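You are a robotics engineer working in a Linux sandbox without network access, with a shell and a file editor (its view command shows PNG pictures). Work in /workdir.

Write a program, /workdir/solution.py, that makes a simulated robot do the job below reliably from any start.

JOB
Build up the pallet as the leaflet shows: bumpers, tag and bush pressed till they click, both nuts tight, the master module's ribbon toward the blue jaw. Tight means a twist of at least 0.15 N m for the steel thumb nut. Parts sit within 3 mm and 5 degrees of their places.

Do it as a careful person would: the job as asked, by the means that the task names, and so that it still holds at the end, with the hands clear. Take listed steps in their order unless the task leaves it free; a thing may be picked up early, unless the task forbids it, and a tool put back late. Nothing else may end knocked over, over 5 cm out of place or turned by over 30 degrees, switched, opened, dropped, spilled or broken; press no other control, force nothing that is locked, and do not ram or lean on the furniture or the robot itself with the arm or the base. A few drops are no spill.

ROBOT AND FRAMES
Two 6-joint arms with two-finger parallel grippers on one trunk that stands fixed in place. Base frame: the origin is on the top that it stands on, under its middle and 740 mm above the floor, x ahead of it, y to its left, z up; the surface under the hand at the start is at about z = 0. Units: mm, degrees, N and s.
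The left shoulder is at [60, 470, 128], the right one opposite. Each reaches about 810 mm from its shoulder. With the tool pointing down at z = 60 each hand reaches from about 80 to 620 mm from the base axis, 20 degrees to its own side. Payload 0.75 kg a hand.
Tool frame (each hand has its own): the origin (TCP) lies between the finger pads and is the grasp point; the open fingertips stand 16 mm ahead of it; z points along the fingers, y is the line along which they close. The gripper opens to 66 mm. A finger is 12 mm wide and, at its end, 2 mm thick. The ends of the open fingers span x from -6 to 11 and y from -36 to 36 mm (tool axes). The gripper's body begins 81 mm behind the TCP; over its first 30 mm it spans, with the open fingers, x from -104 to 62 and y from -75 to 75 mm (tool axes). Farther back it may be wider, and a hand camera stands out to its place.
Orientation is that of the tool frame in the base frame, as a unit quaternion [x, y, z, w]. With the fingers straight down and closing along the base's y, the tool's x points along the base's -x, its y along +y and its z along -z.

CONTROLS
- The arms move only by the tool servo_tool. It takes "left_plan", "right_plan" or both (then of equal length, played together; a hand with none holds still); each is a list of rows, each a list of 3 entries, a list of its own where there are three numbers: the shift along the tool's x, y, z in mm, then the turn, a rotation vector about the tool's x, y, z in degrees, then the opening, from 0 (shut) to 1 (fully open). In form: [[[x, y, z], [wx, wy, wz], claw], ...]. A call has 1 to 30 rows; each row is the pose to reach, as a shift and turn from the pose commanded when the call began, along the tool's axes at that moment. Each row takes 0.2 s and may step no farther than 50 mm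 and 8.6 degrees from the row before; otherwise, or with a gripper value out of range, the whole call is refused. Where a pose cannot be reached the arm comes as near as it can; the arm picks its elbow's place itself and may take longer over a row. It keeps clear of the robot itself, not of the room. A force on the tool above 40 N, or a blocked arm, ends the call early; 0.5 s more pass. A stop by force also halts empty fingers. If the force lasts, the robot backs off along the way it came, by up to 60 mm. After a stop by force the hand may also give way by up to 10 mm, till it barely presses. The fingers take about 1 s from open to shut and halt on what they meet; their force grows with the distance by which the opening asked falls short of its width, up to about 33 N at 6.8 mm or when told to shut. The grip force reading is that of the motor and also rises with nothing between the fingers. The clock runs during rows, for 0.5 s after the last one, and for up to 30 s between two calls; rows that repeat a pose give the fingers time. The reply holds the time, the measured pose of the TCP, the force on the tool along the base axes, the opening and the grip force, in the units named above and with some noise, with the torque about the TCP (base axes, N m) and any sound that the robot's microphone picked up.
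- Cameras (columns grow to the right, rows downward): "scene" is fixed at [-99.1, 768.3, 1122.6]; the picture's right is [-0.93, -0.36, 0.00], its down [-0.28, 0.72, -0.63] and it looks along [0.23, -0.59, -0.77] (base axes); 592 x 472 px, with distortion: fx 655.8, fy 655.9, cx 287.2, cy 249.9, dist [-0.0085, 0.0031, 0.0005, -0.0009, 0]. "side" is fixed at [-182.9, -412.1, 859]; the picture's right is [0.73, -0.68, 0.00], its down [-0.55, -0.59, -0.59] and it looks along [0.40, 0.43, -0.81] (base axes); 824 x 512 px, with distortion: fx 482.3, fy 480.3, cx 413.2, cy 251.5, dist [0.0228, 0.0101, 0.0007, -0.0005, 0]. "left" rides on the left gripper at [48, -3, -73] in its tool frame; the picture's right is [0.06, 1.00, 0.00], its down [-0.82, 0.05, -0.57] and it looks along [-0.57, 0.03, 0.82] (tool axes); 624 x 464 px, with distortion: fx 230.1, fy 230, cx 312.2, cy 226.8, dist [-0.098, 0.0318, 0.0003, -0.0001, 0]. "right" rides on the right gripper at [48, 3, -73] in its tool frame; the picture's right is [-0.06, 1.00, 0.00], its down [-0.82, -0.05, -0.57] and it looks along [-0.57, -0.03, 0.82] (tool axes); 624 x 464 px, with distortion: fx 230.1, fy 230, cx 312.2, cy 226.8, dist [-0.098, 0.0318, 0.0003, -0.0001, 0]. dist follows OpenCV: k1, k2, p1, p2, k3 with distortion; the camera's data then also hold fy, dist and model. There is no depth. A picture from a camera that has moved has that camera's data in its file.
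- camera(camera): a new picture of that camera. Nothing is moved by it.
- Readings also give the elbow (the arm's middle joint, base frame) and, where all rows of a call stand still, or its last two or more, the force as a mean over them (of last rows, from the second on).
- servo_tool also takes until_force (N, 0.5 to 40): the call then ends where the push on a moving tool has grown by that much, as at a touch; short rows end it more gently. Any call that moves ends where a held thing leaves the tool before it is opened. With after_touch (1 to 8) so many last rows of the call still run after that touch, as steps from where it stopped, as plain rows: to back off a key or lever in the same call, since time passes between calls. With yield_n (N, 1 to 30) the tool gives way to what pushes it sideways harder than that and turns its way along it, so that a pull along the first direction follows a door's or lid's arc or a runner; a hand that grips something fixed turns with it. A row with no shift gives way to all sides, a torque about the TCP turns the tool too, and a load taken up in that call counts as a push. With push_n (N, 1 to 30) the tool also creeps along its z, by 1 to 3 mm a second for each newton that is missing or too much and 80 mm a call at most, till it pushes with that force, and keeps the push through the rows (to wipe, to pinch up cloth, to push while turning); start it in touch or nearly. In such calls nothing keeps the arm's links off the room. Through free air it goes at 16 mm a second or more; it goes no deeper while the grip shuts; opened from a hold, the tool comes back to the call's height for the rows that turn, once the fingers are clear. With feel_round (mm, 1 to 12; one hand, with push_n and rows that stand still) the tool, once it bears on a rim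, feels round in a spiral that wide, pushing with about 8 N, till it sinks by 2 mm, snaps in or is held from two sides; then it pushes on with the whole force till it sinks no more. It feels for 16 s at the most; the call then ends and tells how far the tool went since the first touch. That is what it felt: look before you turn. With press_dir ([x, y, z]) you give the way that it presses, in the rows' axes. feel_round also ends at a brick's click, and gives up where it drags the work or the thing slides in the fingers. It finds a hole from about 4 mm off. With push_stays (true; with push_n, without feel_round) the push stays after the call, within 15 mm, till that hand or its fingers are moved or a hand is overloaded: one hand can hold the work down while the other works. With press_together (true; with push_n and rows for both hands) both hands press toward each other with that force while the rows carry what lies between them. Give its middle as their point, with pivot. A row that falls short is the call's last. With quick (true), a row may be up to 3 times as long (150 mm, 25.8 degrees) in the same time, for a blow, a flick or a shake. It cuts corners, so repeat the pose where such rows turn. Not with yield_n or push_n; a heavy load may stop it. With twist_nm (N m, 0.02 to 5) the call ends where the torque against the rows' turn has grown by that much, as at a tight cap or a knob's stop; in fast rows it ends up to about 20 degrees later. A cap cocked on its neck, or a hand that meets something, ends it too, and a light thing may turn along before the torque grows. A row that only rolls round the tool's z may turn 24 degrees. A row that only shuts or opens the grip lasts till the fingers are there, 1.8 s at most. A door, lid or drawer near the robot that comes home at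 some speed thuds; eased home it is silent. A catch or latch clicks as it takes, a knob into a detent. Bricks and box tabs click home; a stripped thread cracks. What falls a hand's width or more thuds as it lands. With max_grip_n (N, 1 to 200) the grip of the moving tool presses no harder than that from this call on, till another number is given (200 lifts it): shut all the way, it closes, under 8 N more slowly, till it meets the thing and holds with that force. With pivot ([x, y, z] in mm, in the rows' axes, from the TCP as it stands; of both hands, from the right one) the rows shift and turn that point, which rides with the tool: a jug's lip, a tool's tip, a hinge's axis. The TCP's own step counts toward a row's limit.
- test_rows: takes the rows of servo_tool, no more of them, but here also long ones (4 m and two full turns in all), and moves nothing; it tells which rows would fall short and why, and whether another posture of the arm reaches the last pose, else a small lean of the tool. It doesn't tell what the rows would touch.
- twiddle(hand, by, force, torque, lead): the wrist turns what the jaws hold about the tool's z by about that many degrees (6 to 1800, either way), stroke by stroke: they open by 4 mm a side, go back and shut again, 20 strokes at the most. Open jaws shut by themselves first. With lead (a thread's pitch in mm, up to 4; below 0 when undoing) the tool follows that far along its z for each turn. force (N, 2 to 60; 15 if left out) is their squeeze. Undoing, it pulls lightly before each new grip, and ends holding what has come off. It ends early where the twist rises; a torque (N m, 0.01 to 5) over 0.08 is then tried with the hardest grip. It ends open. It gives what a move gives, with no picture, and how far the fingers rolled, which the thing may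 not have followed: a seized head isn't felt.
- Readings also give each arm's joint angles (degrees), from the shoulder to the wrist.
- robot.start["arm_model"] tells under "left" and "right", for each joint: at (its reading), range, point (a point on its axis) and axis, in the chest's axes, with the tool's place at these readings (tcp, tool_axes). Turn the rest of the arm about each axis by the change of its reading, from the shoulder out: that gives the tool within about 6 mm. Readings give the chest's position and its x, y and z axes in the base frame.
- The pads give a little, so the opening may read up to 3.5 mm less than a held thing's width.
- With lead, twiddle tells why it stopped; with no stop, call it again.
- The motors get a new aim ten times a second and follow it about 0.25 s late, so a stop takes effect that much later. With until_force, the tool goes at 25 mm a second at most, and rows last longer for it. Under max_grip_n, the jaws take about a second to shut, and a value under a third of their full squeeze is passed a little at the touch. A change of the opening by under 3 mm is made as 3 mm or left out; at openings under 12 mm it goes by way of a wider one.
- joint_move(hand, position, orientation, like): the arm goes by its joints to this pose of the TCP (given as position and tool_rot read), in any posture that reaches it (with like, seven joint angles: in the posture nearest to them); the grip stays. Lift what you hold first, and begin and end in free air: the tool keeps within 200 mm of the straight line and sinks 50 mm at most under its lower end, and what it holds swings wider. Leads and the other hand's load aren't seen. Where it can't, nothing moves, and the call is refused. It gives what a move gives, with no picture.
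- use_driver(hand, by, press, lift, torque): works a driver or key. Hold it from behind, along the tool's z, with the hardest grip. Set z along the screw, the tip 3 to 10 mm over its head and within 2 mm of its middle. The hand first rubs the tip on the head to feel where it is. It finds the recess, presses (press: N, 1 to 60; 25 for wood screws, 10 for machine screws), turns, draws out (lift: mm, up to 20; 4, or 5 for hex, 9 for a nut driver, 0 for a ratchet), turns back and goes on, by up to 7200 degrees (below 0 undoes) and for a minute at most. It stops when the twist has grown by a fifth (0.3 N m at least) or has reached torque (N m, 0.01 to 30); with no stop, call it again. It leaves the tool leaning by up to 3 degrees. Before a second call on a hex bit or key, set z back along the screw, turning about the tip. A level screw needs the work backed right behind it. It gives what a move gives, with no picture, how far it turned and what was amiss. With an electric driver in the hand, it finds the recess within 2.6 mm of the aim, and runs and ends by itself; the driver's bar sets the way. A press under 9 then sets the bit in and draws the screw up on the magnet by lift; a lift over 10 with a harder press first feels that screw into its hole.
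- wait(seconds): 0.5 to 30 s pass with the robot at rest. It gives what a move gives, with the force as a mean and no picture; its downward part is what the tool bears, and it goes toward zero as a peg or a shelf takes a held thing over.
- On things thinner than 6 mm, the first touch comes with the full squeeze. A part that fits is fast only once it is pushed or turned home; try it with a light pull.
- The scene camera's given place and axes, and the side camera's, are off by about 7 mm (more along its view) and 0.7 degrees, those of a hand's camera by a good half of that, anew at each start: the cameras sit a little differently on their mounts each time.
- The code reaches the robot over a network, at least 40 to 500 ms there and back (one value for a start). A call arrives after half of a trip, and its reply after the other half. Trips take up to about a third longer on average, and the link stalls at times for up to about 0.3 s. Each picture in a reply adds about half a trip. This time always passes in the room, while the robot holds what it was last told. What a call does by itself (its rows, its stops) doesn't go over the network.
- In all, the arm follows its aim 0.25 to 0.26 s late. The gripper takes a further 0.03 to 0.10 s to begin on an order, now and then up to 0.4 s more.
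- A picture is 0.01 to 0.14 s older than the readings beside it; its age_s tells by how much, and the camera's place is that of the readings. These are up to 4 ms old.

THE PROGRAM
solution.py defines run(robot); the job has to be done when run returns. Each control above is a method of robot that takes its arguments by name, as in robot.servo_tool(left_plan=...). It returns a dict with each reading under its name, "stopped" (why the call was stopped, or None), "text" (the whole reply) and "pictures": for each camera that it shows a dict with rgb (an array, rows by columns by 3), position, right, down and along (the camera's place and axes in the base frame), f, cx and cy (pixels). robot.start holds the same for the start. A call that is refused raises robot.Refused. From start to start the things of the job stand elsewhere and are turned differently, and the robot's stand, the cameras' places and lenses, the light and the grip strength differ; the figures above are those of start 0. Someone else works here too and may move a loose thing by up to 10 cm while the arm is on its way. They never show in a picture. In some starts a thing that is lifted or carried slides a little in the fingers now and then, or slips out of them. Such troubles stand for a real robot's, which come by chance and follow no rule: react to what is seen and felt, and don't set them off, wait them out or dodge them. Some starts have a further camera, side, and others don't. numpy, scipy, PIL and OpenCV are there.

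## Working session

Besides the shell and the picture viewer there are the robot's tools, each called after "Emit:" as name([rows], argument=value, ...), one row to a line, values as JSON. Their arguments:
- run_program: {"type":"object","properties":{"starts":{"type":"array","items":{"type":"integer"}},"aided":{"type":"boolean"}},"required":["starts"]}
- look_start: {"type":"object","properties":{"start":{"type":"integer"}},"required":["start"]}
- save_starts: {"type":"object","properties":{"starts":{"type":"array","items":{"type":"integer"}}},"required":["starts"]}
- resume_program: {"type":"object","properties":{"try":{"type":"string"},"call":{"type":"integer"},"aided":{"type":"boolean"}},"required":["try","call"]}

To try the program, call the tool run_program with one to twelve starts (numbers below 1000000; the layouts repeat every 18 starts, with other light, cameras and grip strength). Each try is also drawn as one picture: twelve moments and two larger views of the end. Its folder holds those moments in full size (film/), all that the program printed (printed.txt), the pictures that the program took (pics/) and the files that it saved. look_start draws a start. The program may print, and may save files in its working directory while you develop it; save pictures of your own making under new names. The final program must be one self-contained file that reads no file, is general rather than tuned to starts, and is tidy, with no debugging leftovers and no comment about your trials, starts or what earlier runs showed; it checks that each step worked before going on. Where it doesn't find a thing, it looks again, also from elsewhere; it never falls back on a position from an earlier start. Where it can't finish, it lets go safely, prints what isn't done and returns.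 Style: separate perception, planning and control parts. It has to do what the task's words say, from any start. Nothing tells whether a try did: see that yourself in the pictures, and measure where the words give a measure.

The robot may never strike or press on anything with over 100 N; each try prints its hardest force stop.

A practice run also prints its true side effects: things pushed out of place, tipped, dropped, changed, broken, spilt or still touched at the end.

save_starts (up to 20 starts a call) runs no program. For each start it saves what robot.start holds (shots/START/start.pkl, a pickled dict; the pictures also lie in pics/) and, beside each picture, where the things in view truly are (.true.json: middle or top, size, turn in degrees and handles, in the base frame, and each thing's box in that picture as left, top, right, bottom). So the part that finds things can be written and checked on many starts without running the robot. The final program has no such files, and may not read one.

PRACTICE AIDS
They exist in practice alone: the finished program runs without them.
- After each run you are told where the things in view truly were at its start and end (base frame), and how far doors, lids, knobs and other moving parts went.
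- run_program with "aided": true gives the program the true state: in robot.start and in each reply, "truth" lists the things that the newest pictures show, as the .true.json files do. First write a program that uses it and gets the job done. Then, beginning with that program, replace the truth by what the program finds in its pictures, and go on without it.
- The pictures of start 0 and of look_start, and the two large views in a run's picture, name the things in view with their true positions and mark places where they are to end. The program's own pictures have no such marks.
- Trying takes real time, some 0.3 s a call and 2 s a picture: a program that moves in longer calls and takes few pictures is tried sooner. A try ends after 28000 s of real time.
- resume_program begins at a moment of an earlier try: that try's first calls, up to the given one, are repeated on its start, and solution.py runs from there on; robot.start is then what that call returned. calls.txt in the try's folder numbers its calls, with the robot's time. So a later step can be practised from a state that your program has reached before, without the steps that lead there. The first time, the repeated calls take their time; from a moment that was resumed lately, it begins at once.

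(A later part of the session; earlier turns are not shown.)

View /tmp/side0.png

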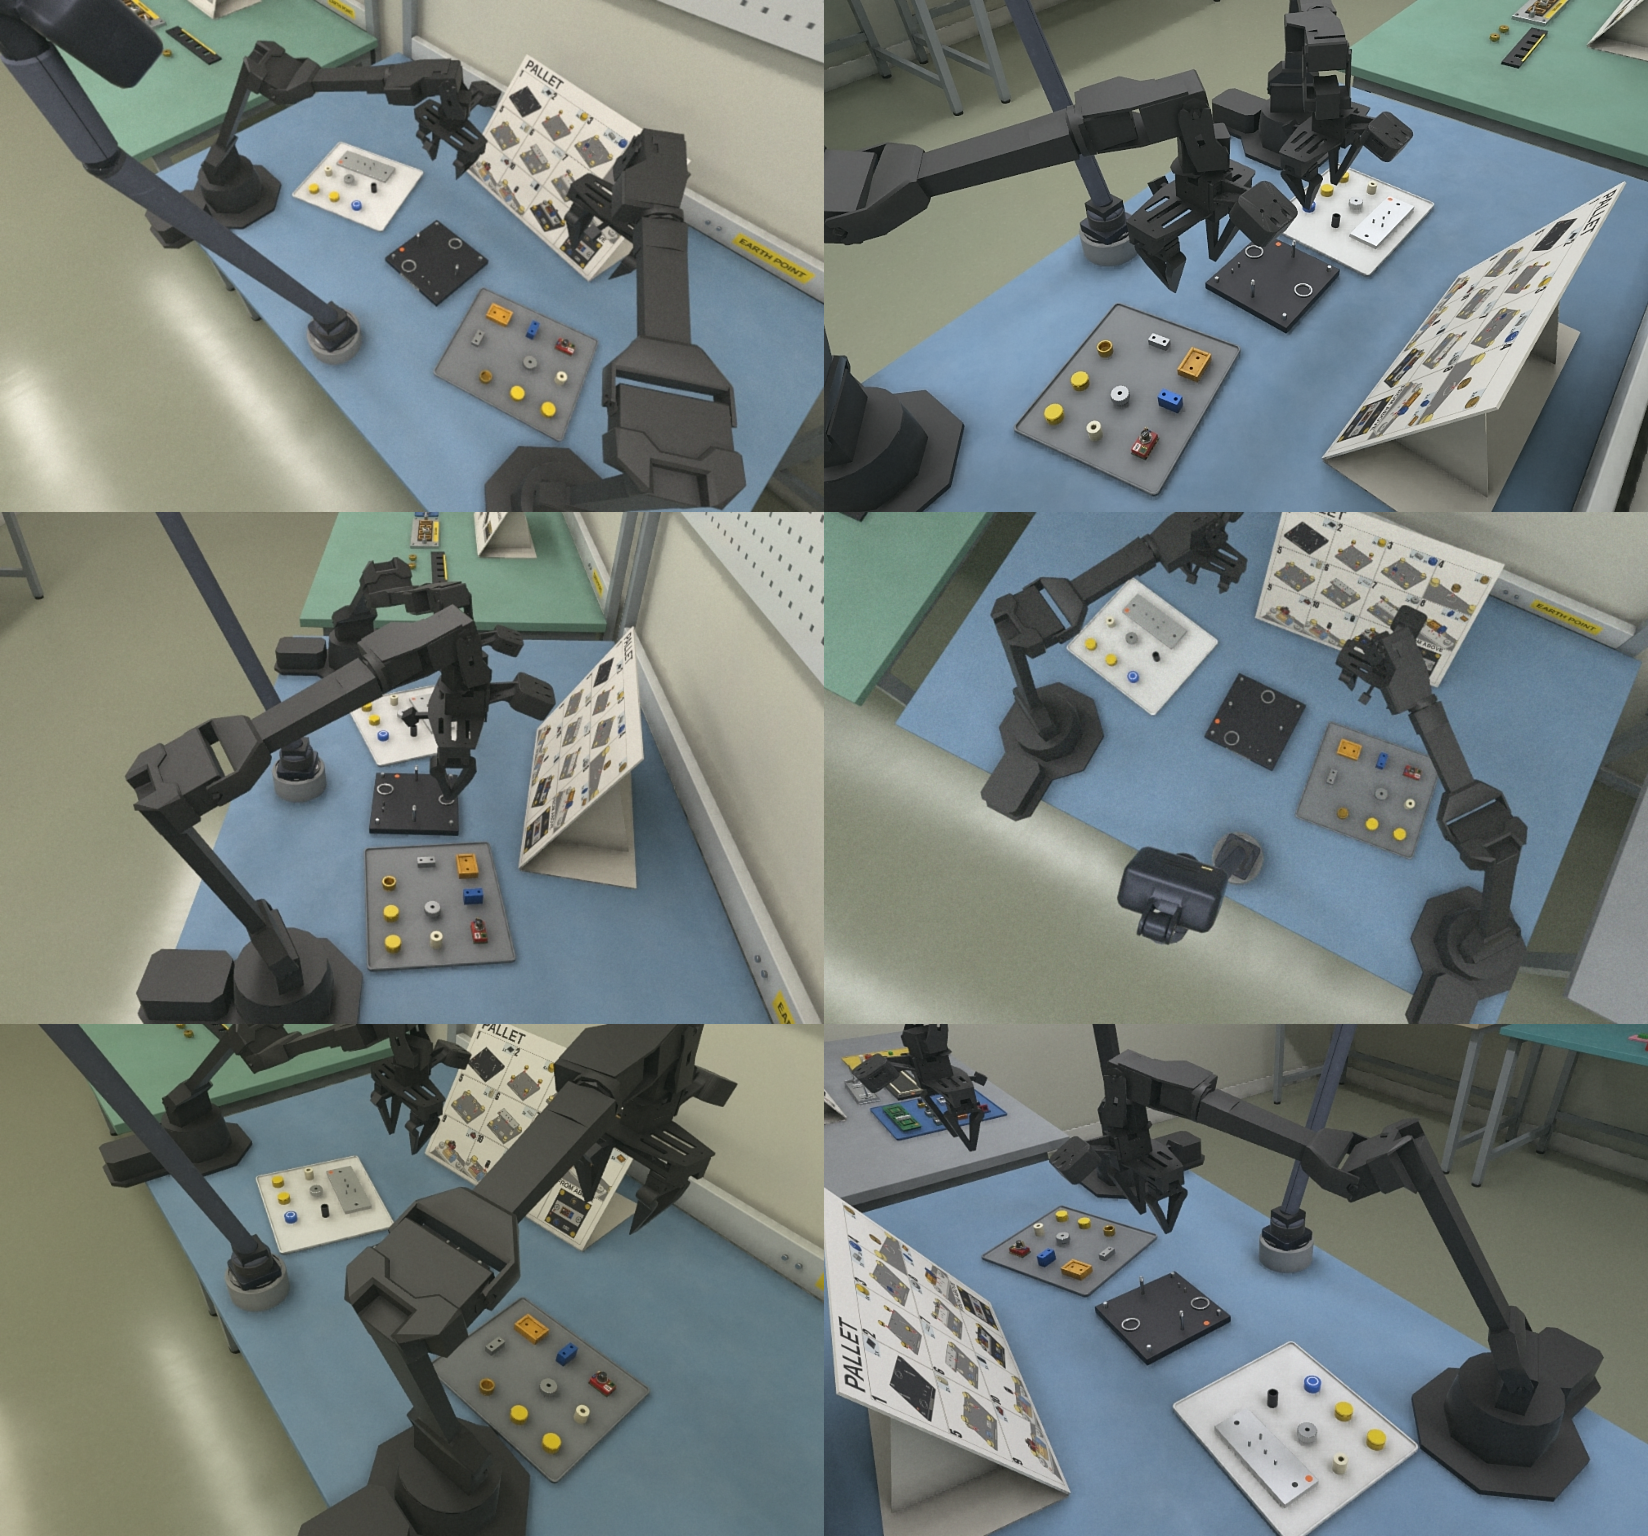

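View /tmp/side1.png

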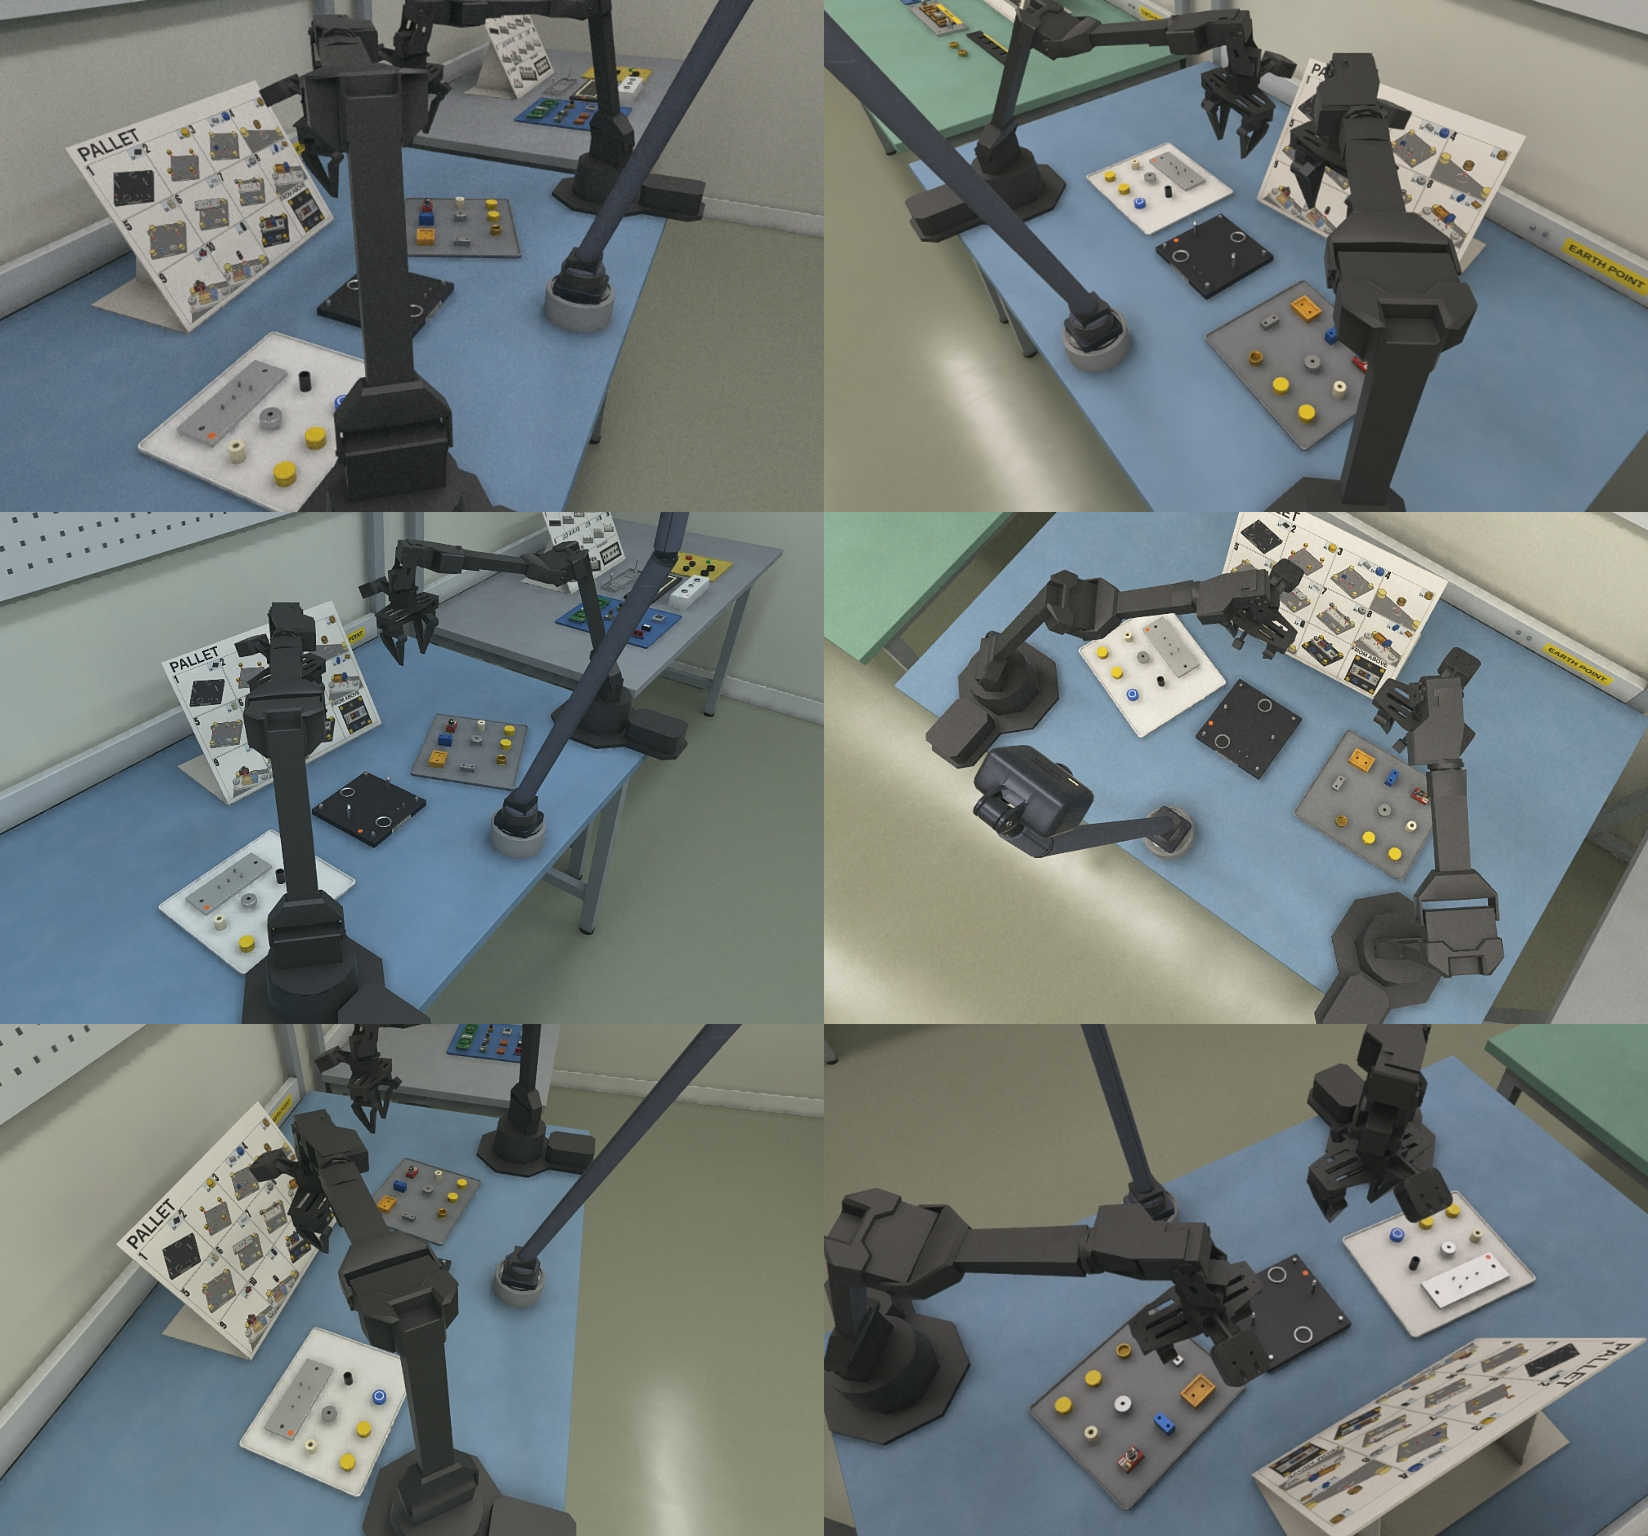

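View /tmp/side2.png

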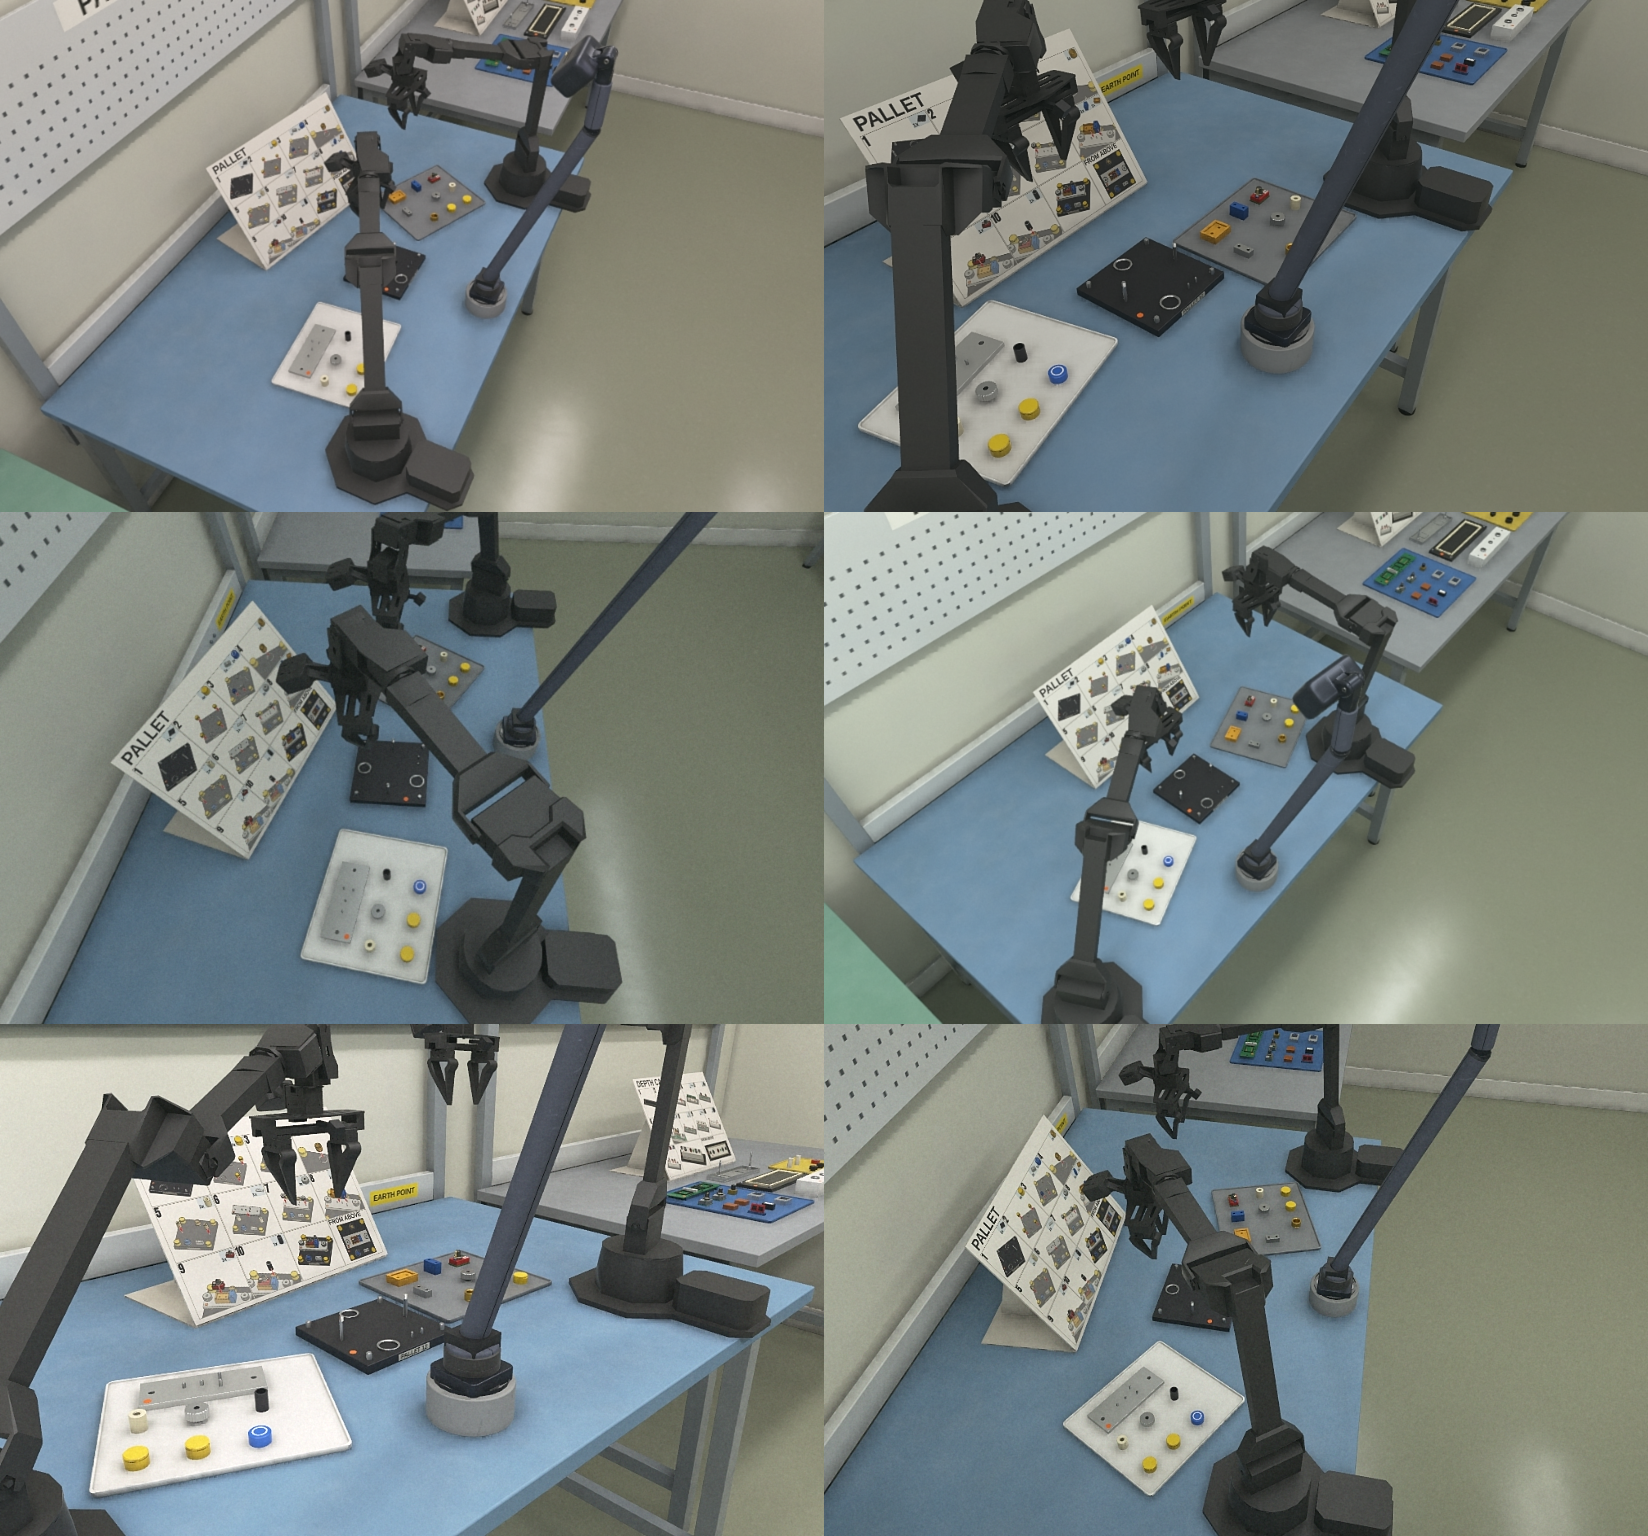

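Emit:
look_start(start=3)

```text
time: 0.0
left_position: [425.5, 285.4, 212.4]
left_tool_rot: [0.001, 1.0, 0.003, -0.004]
left_wrist_force: [0.1, -0.8, -0.1]
left_torque: [0.01, 0.04, 0.02]
left_gripper_width: 65.9
left_gripper_force: 0.0
left_joint angles: [26.8, 10.2, 0.0, 79.9, -0.1, 90.6, 26.7]
left_elbow: [160.0, 420.0, 412.9]
right_position: [343.6, -86.5, 246.5]
right_tool_rot: [0.0, 1.0, -0.006, -0.004]
right_wrist_force: [-0.3, 1.1, 0.2]
right_torque: [-0.07, 0.03, -0.03]
right_gripper_width: 65.9
right_gripper_force: 0.1
right_joint angles: [53.5, 27.4, 0.0, 47.4, 0.0, 106.2, 53.4]
right_elbow: [172.9, -316.9, 366.9]
chest position: [-0.0, 0.0, 128.0]
chest axes: [[1.0, -0.0002, 0.0], [0.0002, 1.0, 0.0], [0.0, 0.0, 1.0]]
pictures: runs/002_start3/pics/000_scene.png, runs/002_start3/pics/000_right.png, runs/002_start3/pics/000_left.png, runs/002_start3/pics/000_side.png
```

```bash
cd /workdir; python3 - <<'E'
import json,pickle,cv2,numpy as np
# leaflet corners from side/scene in start 0
s=pickle.load(open('shots/0/start.pkl','rb'))
def ray(p,u,v):
    K=np.array([[p['f'],0,p['cx']],[0,p['fy'],p['cy']],[0,0,1]])
    x=cv2.undistortPoints(np.array([[[u,v]]],float),K,p['dist'])[0,0]
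    d=x[0]*p['right']+x[1]*p['down']+p['along']
    return p['position'],d/np.linalg.norm(d)
def tri(a,b):
    A=sum(np.eye(3)-np.outer(d,d) for o,d in (a,b)); B=sum((np.eye(3)-np.outer(d,d))@o for o,d in (a,b))
    return np.linalg.solve(A,B)
P=s['pictures']
print(tri(ray(P['side'],527,55),ray(P['scene'],12,169)))
o,d=ray(P['side'],590,281); print(o-d*o[2]/d[2])
o,d=ray(P['scene'],107,289); print(o-d*o[2]/d[2])
for uv in [(385,260),(436,220),(488,262),(437,305)]:
    o,d=ray(P['side'],*uv); print(o-d*(o[2]-10)/d[2])
E
```

```text
[679.77322373 132.96558404 269.89373495]
[ 468.39511874 -260.10346957    0.        ]
[546.60667495 148.46054233   0.        ]
[182.96169631  70.23015997  10.        ]
[342.89897254  75.86841296  10.        ]
[341.65210791 -84.71164459  10.        ]
[186.45919567 -85.86517288  10.        ]
```

View /workdir/runs/002_start3/pics/000_side.png

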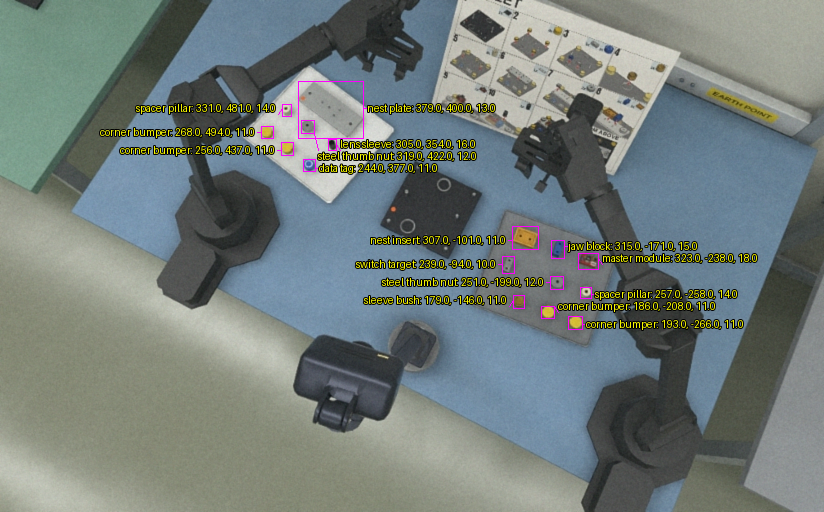

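View /workdir/runs/002_start3/pics/000_right.png

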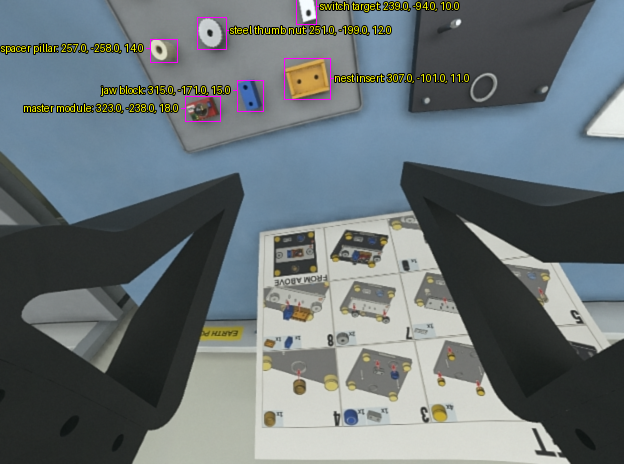

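```bash
mkdir -p /workdir/dev; cd /workdir; cat > dev/base0.py <<'E'
import numpy as np, cv2, pickle, time
from scipy.spatial.transform import Rotation as Rot
np.set_printoptions(precision=2, suppress=True, linewidth=200)
def unit(v):
    v=np.asarray(v,float); return v/np.linalg.norm(v)
DOWN=np.diag([-1.,1,-1])
def Rz(a): return Rot.from_euler('z',a,degrees=True).as_matrix()
def Ry(a): return Rot.from_euler('y',a,degrees=True).as_matrix()
def Rx(a): return Rot.from_euler('x',a,degrees=True).as_matrix()
class Arm:
    def __init__(s,robot,side):
        s.robot=robot; s.side=side; s.take(robot.start); s.cp=s.p.copy(); s.cR=s.R.copy(); s.claw=1.0
    def take(s,r):
        s.r=r
        if s.side+'_position' in r:
            s.p=np.array(r[s.side+'_position'],float); s.R=Rot.from_quat(r[s.side+'_tool_rot']).as_matrix()
            s.F=np.array(r[s.side+'_wrist_force']); s.w=r[s.side+'_gripper_width']; s.g=r[s.side+'_gripper_force']; s.q=np.array(r[s.side+'_joint angles'])
            s.T=np.array(r[s.side+'_torque'])
    def go(s,p,R=None,claw=None,step=30,astep=7,hold=1,**kw):
        R=s.cR if R is None else R
        if claw is not None: s.claw=claw
        p=np.asarray(p,float)
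        rv=Rot.from_matrix(s.cR.T@R).as_rotvec(degrees=True)
        n=int(max(1,np.ceil(np.linalg.norm(p-s.cp)/step),np.ceil(np.linalg.norm(rv)/astep)))
        P0,R0=s.cp.copy(),s.cR.copy()
        poses=[(P0+(p-P0)*k/n,R0@Rot.from_rotvec(rv*k/n,degrees=True).as_matrix()) for k in range(1,n+1)]+[(p,R)]*hold
        while poses:
            chunk,poses=poses[:30],poses[30:]
            rows=[[(s.cR.T@(a-s.cp)).tolist(),Rot.from_matrix(s.cR.T@b).as_rotvec(degrees=True).tolist(),s.claw] for a,b in chunk]
            r=s.robot.servo_tool(**{s.side+'_plan':rows},**kw)
            s.take(r); s.cp,s.cR=chunk[-1]
            if r['stopped']: print('STOPPED',r['stopped']); break
        return r
    def pic(s):
        r=s.robot.camera(camera=s.side); s.take(r); return r['pictures'][s.side]
    def err(s):
        return s.p-s.cp, Rot.from_matrix(s.R@s.cR.T).as_rotvec(degrees=True)
E
cat dev/base0.py > solution.py; cat >> solution.py <<'E'
def run(robot):
    L=Arm(robot,'left'); Rr=Arm(robot,'right')
    bl=np.array([546.6,148.5,0]); br=np.array([468.4,-260.1,0]); tl=np.array([679.8,133,270.])
    ex=unit(br-bl); ey=unit((tl-bl)-ex*np.dot(tl-bl,ex)); n=np.cross(ex,ey)
    print(ex,ey,n)
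    yaw=np.degrees(np.arctan2(-n[1],-n[0])); el=np.degrees(np.arcsin(n[2]))
    R=Rz(yaw)@Ry(-(55-el))@DOWN
    first=True
    for A,cols in ((L,(0,1)),(Rr,(2,3))):
        home=(A.cp.copy(),A.cR.copy())
        for c in cols:
            for rr in ((0,1,2) if c%2==0 else (2,1,0)):
                ctr=bl+ex*(55+103*c)+ey*(45+87*(2-rr))
                cam=ctr+n*145-ey*12
                p=cam-R@np.array([48,0,-73.])
                r=A.go(p,R,hold=2)
                if first: print(r['text']); print(r.keys(), r['pictures'].keys())
                print(c,rr,A.cp,A.err(),A.F)
                pic=A.pic()
                if first: print(A.r['text']); print(A.r.keys()); first=False
        A.go(*home)
        A.go(home[0]+np.array([-50,250 if A is L else -50,0]))
E
```

```text
(no output)
```

Emit:
run_program(starts=[0], aided=true)

```text
start 0: the program ran to its end; ended at 32 s after 28 calls; force stops 0; side effects: none; picture: runs/003_start0/film.png
truly, at the start (base frame, mm): switch target middle [201.0, -188.0, 10.0], turned 17.0 degrees; spacer pillar middle [269.0, 376.0, 14.0], turned -70.0 degrees; spacer pillar middle [249.0, -346.0, 14.0], turned -73.0 degrees; nest plate middle [352.0, 331.0, 13.0], turned -70.0 degrees; nest insert middle [269.0, -183.0, 11.0], turned -73.0 degrees; jaw block middle [290.0, -249.0, 15.0], turned -73.0 degrees; master module middle [310.0, -313.0, 18.0], turned 107.0 degrees; lens sleeve middle [313.0, 254.0, 16.0], turned -70.0 degrees; corner bumper middle [208.0, 354.0, 11.0], turned -70.0 degrees; corner bumper middle [187.0, -365.0, 11.0], turned -73.0 degrees; corner bumper middle [228.0, 299.0, 11.0], turned -70.0 degrees; corner bumper middle [170.0, -309.0, 11.0], turned -73.0 degrees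; steel thumb nut middle [289.0, 320.0, 12.0], turned -70.0 degrees; steel thumb nut middle [232.0, -288.0, 12.0], turned -73.0 degrees; data tag middle [249.0, 241.0, 11.0], turned -70.0 degrees; sleeve bush middle [152.0, -250.0, 11.0], turned -73.0 degrees
truly, at the end (base frame, mm): switch target middle [201.0, -188.0, 10.0], turned 17.0 degrees; spacer pillar middle [269.0, 376.0, 14.0], turned -70.0 degrees; spacer pillar middle [249.0, -346.0, 14.0], turned -73.0 degrees; nest plate middle [352.0, 331.0, 13.0], turned -70.0 degrees; nest insert middle [269.0, -183.0, 11.0], turned -73.0 degrees; jaw block middle [290.0, -249.0, 15.0], turned -73.0 degrees; master module middle [310.0, -313.0, 18.0], turned 107.0 degrees; lens sleeve middle [313.0, 254.0, 16.0], turned -70.0 degrees; corner bumper middle [208.0, 354.0, 11.0], turned -70.0 degrees; corner bumper middle [187.0, -365.0, 11.0], turned -73.0 degrees; corner bumper middle [228.0, 299.0, 11.0], turned -70.0 degrees; corner bumper middle [170.0, -309.0, 11.0], turned -73.0 degrees; steel thumb nut middle [289.0, 320.0, 12.0], turned -70.0 degrees; steel thumb nut middle [232.0, -288.0, 12.0], turned -73.0 degrees; data tag middle [249.0, 241.0, 11.0], turned -70.0 degrees; sleeve bush middle [152.0, -250.0, 11.0], turned -73.0 degrees
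3]
left_elbow: [257.9, 287.9, 272.9]
left hand out of reach, approached as far as the arm can: row 8 (row 8: the arm is stretched; short by 28.0 mm and 4.0 degrees)
right_position: [307.8, -283.6, 281.8]
right_tool_rot: [0.0, 1.0, -0.003, -0.004]
right_wrist_force: [1.6, 1.5, 1.3]
right_torque: [-0.12, 0.09, -0.03]
right_gripper_width: 66.0
right_gripper_force: 0.0
right_joint angles: [36.9, -8.2, 0.0, 89.0, 0.0, 99.8, 36.9]
right_elbow: [72.8, -460.1, 432.9]
left joints allow a turn about the tool's z of: [200.0, -140.0]
chest position: [0.1, 0.1, 127.9]
chest axes: [[1.0, 0.0, 0.0], [0.0, 1.0, 0.0], [0.0, 0.0, 1.0]]
dict_keys(['stopped', 'text', 'time', 'left_position', 'left_tool_rot', 'left_wrist_force', 'left_torque', 'left_gripper_width', 'left_gripper_force', 'left_joint angles', 'left_elbow', 'left hand out of reach, approached as far as the arm can', 'right_position', 'right_tool_rot', 'right_wrist_force', 'right_torque', 'right_gripper_width', 'right_gripper_force', 'right_joint angles', 'right_elbow', "left joints allow a turn about the tool's z of", 'chest position', 'chest axes', 'truth', 'pictures']) dict_keys([])
0 0 [574.63  87.14 208.8 ] (array([-31.43,  -2.14,   2.7 ]), array([-0.25,  3.87,  1.2 ])) [-6.6  5.2 -2.3]
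taken
dict_keys(['stopped', 'text', 'taken', 'truth', 'pictures'])
0 1 [536.71  94.4  130.84] (array([-34.01,  -2.5 , -16.74]), array([1.34, 5.14, 1.45])) [ 10.7 -10.2   0.4]
0 2 [498.78 101.65  52.88] (array([-37.98,  -0.15, -11.28]), array([1.31, 4.78, 1.45])) [ 9.5 -8.2 -1.5]
1 2 [479.42   0.49  52.88] (array([-33.42,  -1.89,   8.92]), array([0.29, 3.48, 1.23])) [-8.  12.2 -1.1]
1 1 [517.35  -6.77 130.84] (array([-32.85,  -4.03,   0.86]), array([0.18, 3.49, 1.21])) [-3.   4.6  0.3]
1 0 [555.27 -14.03 208.8 ] (array([-70.87,   3.13, -74.9 ]), array([0.03, 3.37, 1.28])) [-2.1  3.3  0.4]
2 0 [ 535.91 -115.19  208.8 ] (array([ 1.09,  0.09, -0.7 ]), array([-0.09,  0.53, -0.21])) [-10.  -11.3  -5.7]
2 1 [ 497.98 -107.93  130.84] (array([  0.72,   0.13, -18.44]), array([-1.44,  1.61, -0.11])) [9.  9.3 0.4]
2 2 [ 460.06 -100.67   52.88] (array([ -1.46,  -2.03, -10.88]), array([-1.02,  1.06, -0.12])) [4.8 7.1 0. ]
3 2 [ 440.69 -201.84   52.88] (array([-1.89,  0.94, -9.28]), array([-0.92,  1.19,  0.03])) [ 6.3  6.6 -0.8]
3 1 [ 478.62 -209.1   130.84] (array([ -2.72,   1.  , -16.84]), array([-1.16,  1.58,  0.2 ])) [ 0.   0.1 -4.4]
3 0 [ 516.55 -216.36  208.8 ] (array([-4.05,  2.56,  2.1 ]), array([0.02, 0.27, 0.17])) [-7.5 -5.7 -4.1]
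```

```bash
cd /workdir; ls runs/003_start0 runs/003_start0/pics; cat runs/003_start0/calls.txt | head -40; head -30 runs/003_start0/printed.txt; python3 - <<'E'
import cv2,glob,numpy as np
fs=sorted(glob.glob('runs/003_start0/pics/*.png'))
fs=[f for f in fs if not f.split('/')[-1].startswith('000')]
print(fs)
ims=[cv2.imread(f)[::-1,::-1] for f in fs]
ims=[cv2.resize(i[40:340,150:470],None,fx=2,fy=2,interpolation=cv2.INTER_CUBIC) for i in ims]
cv2.imwrite('/tmp/a.png',np.vstack([np.hstack(ims[0:3]),np.hstack(ims[3:6])]))
cv2.imwrite('/tmp/b.png',np.vstack([np.hstack(ims[6:9]),np.hstack(ims[9:12])]))
E
```

```text
runs/003_start0:
calls.txt
film
film.png
pics
printed.txt
solution.py

runs/003_start0/pics:
000_left.json
000_left.png
000_right.json
000_right.png
000_scene.json
000_scene.png
000_side.json
000_side.png
002_left.json
002_left.png
004_left.json
004_left.png
007_left.json
007_left.png
009_left.json
009_left.png
011_left.json
011_left.png
013_left.json
013_left.png
019_right.json
019_right.png
021_right.json
021_right.png
023_right.json
023_right.png
026_right.json
026_right.png
028_right.json
028_right.png
030_right.json
030_right.png
1 2.2 s servo_tool
2 2.3 s camera
3 4.1 s servo_tool
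4 4.2 s camera
5 5.9 s servo_tool
6 6.0 s camera
7 7.9 s servo_tool
8 8.0 s camera
9 9.4 s servo_tool
10 9.5 s camera
11 10.3 s servo_tool
12 10.4 s camera
13 13.1 s servo_tool
14 15.7 s servo_tool
15 18.7 s servo_tool
16 18.8 s camera
17 20.5 s servo_tool
18 20.6 s camera
19 22.3 s servo_tool
20 22.4 s camera
21 24.3 s servo_tool
22 24.4 s camera
23 26.1 s servo_tool
24 26.2 s camera
25 27.9 s servo_tool
26 28.0 s camera
27 30.5 s servo_tool
28 31.9 s servo_tool
[-0.19 -0.98  0.  ] [ 0.44 -0.08  0.9 ] [-0.88  0.17  0.44]
time: 2.2
left_position: [543.2, 85.0, 211.5]
left_tool_rot: [0.08, 0.973, -0.026, 0.214]
left_wrist_force: [-6.6, 5.2, -2.3]
left_torque: [-0.12, -0.08, -0.03]
left_gripper_width: 66.0
left_gripper_force: 0.0
left_joint angles: [42.6, 50.5, 0.0, 16.0, -12.5, 91.8, 30.3]
left_elbow: [257.9, 287.9, 272.9]
left hand out of reach, approached as far as the arm can: row 8 (row 8: the arm is stretched; short by 28.0 mm and 4.0 degrees)
right_position: [307.8, -283.6, 281.8]
right_tool_rot: [0.0, 1.0, -0.003, -0.004]
right_wrist_force: [1.6, 1.5, 1.3]
right_torque: [-0.12, 0.09, -0.03]
right_gripper_width: 66.0
right_gripper_force: 0.0
right_joint angles: [36.9, -8.2, 0.0, 89.0, 0.0, 99.8, 36.9]
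right_elbow: [72.8, -460.1, 432.9]
left joints allow a turn about the tool's z of: [200.0, -140.0]
chest position: [0.1, 0.1, 127.9]
chest axes: [[1.0, 0.0, 0.0], [0.0, 1.0, 0.0], [0.0, 0.0, 1.0]]
dict_keys(['stopped', 'text', 'time', 'left_position', 'left_tool_rot', 'left_wrist_force', 'left_torque', 'left_gripper_width', 'left_gripper_force', 'left_joint angles', 'left_elbow', 'left hand out of reach, approached as far as the arm can', 'right_position', 'right_tool_rot', 'right_wrist_force', 'right_torque', 'right_gripper_width', 'right_gripper_force', 'right_joint angles', 'right_elbow', "left joints allow a turn about the tool's z of", 'chest position', 'chest axes', 'truth', 'pictures']) dict_keys([])
0 0 [574.63  87.14 208.8 ] (array([-31.43,  -2.14,   2.7 ]), array([-0.25,  3.87,  1.2 ])) [-6.6  5.2 -2.3]
taken
dict_keys(['stopped', 'text', 'taken', 'truth', 'pictures'])
0 1 [536.71  94.4  130.84] (array([-34.01,  -2.5 , -16.74]), array([1.34, 5.14, 1.45])) [ 10.7 -10.2   0.4]
0 2 [498.78 101.65  52.88] (array([-37.98,  -0.15, -11.28]), array([1.31, 4.78, 1.45])) [ 9.5 -8.2 -1.5]
1 2 [479.42   0.49  52.88] (array([-33.42,  -1.89,   8.92]), array([0.29, 3.48, 1.23])) [-8.  12.2 -1.1]
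1 1 [517.35  -6.77 130.84] (array([-32.85,  -4.03,   0.86]), array([0.18, 3.49, 1.21])) [-3.   4.6  0.3]
['runs/003_start0/pics/002_left.png', 'runs/003_start0/pics/004_left.png', 'runs/003_start0/pics/007_left.png', 'runs/003_start0/pics/009_left.png', 'runs/003_start0/pics/011_left.png', 'runs/003_start0/pics/013_left.png', 'runs/003_start0/pics/019_right.png', 'runs/003_start0/pics/021_right.png', 'runs/003_start0/pics/023_right.png', 'runs/003_start0/pics/026_right.png', 'runs/003_start0/pics/028_right.png', 'runs/003_start0/pics/030_right.png']
```

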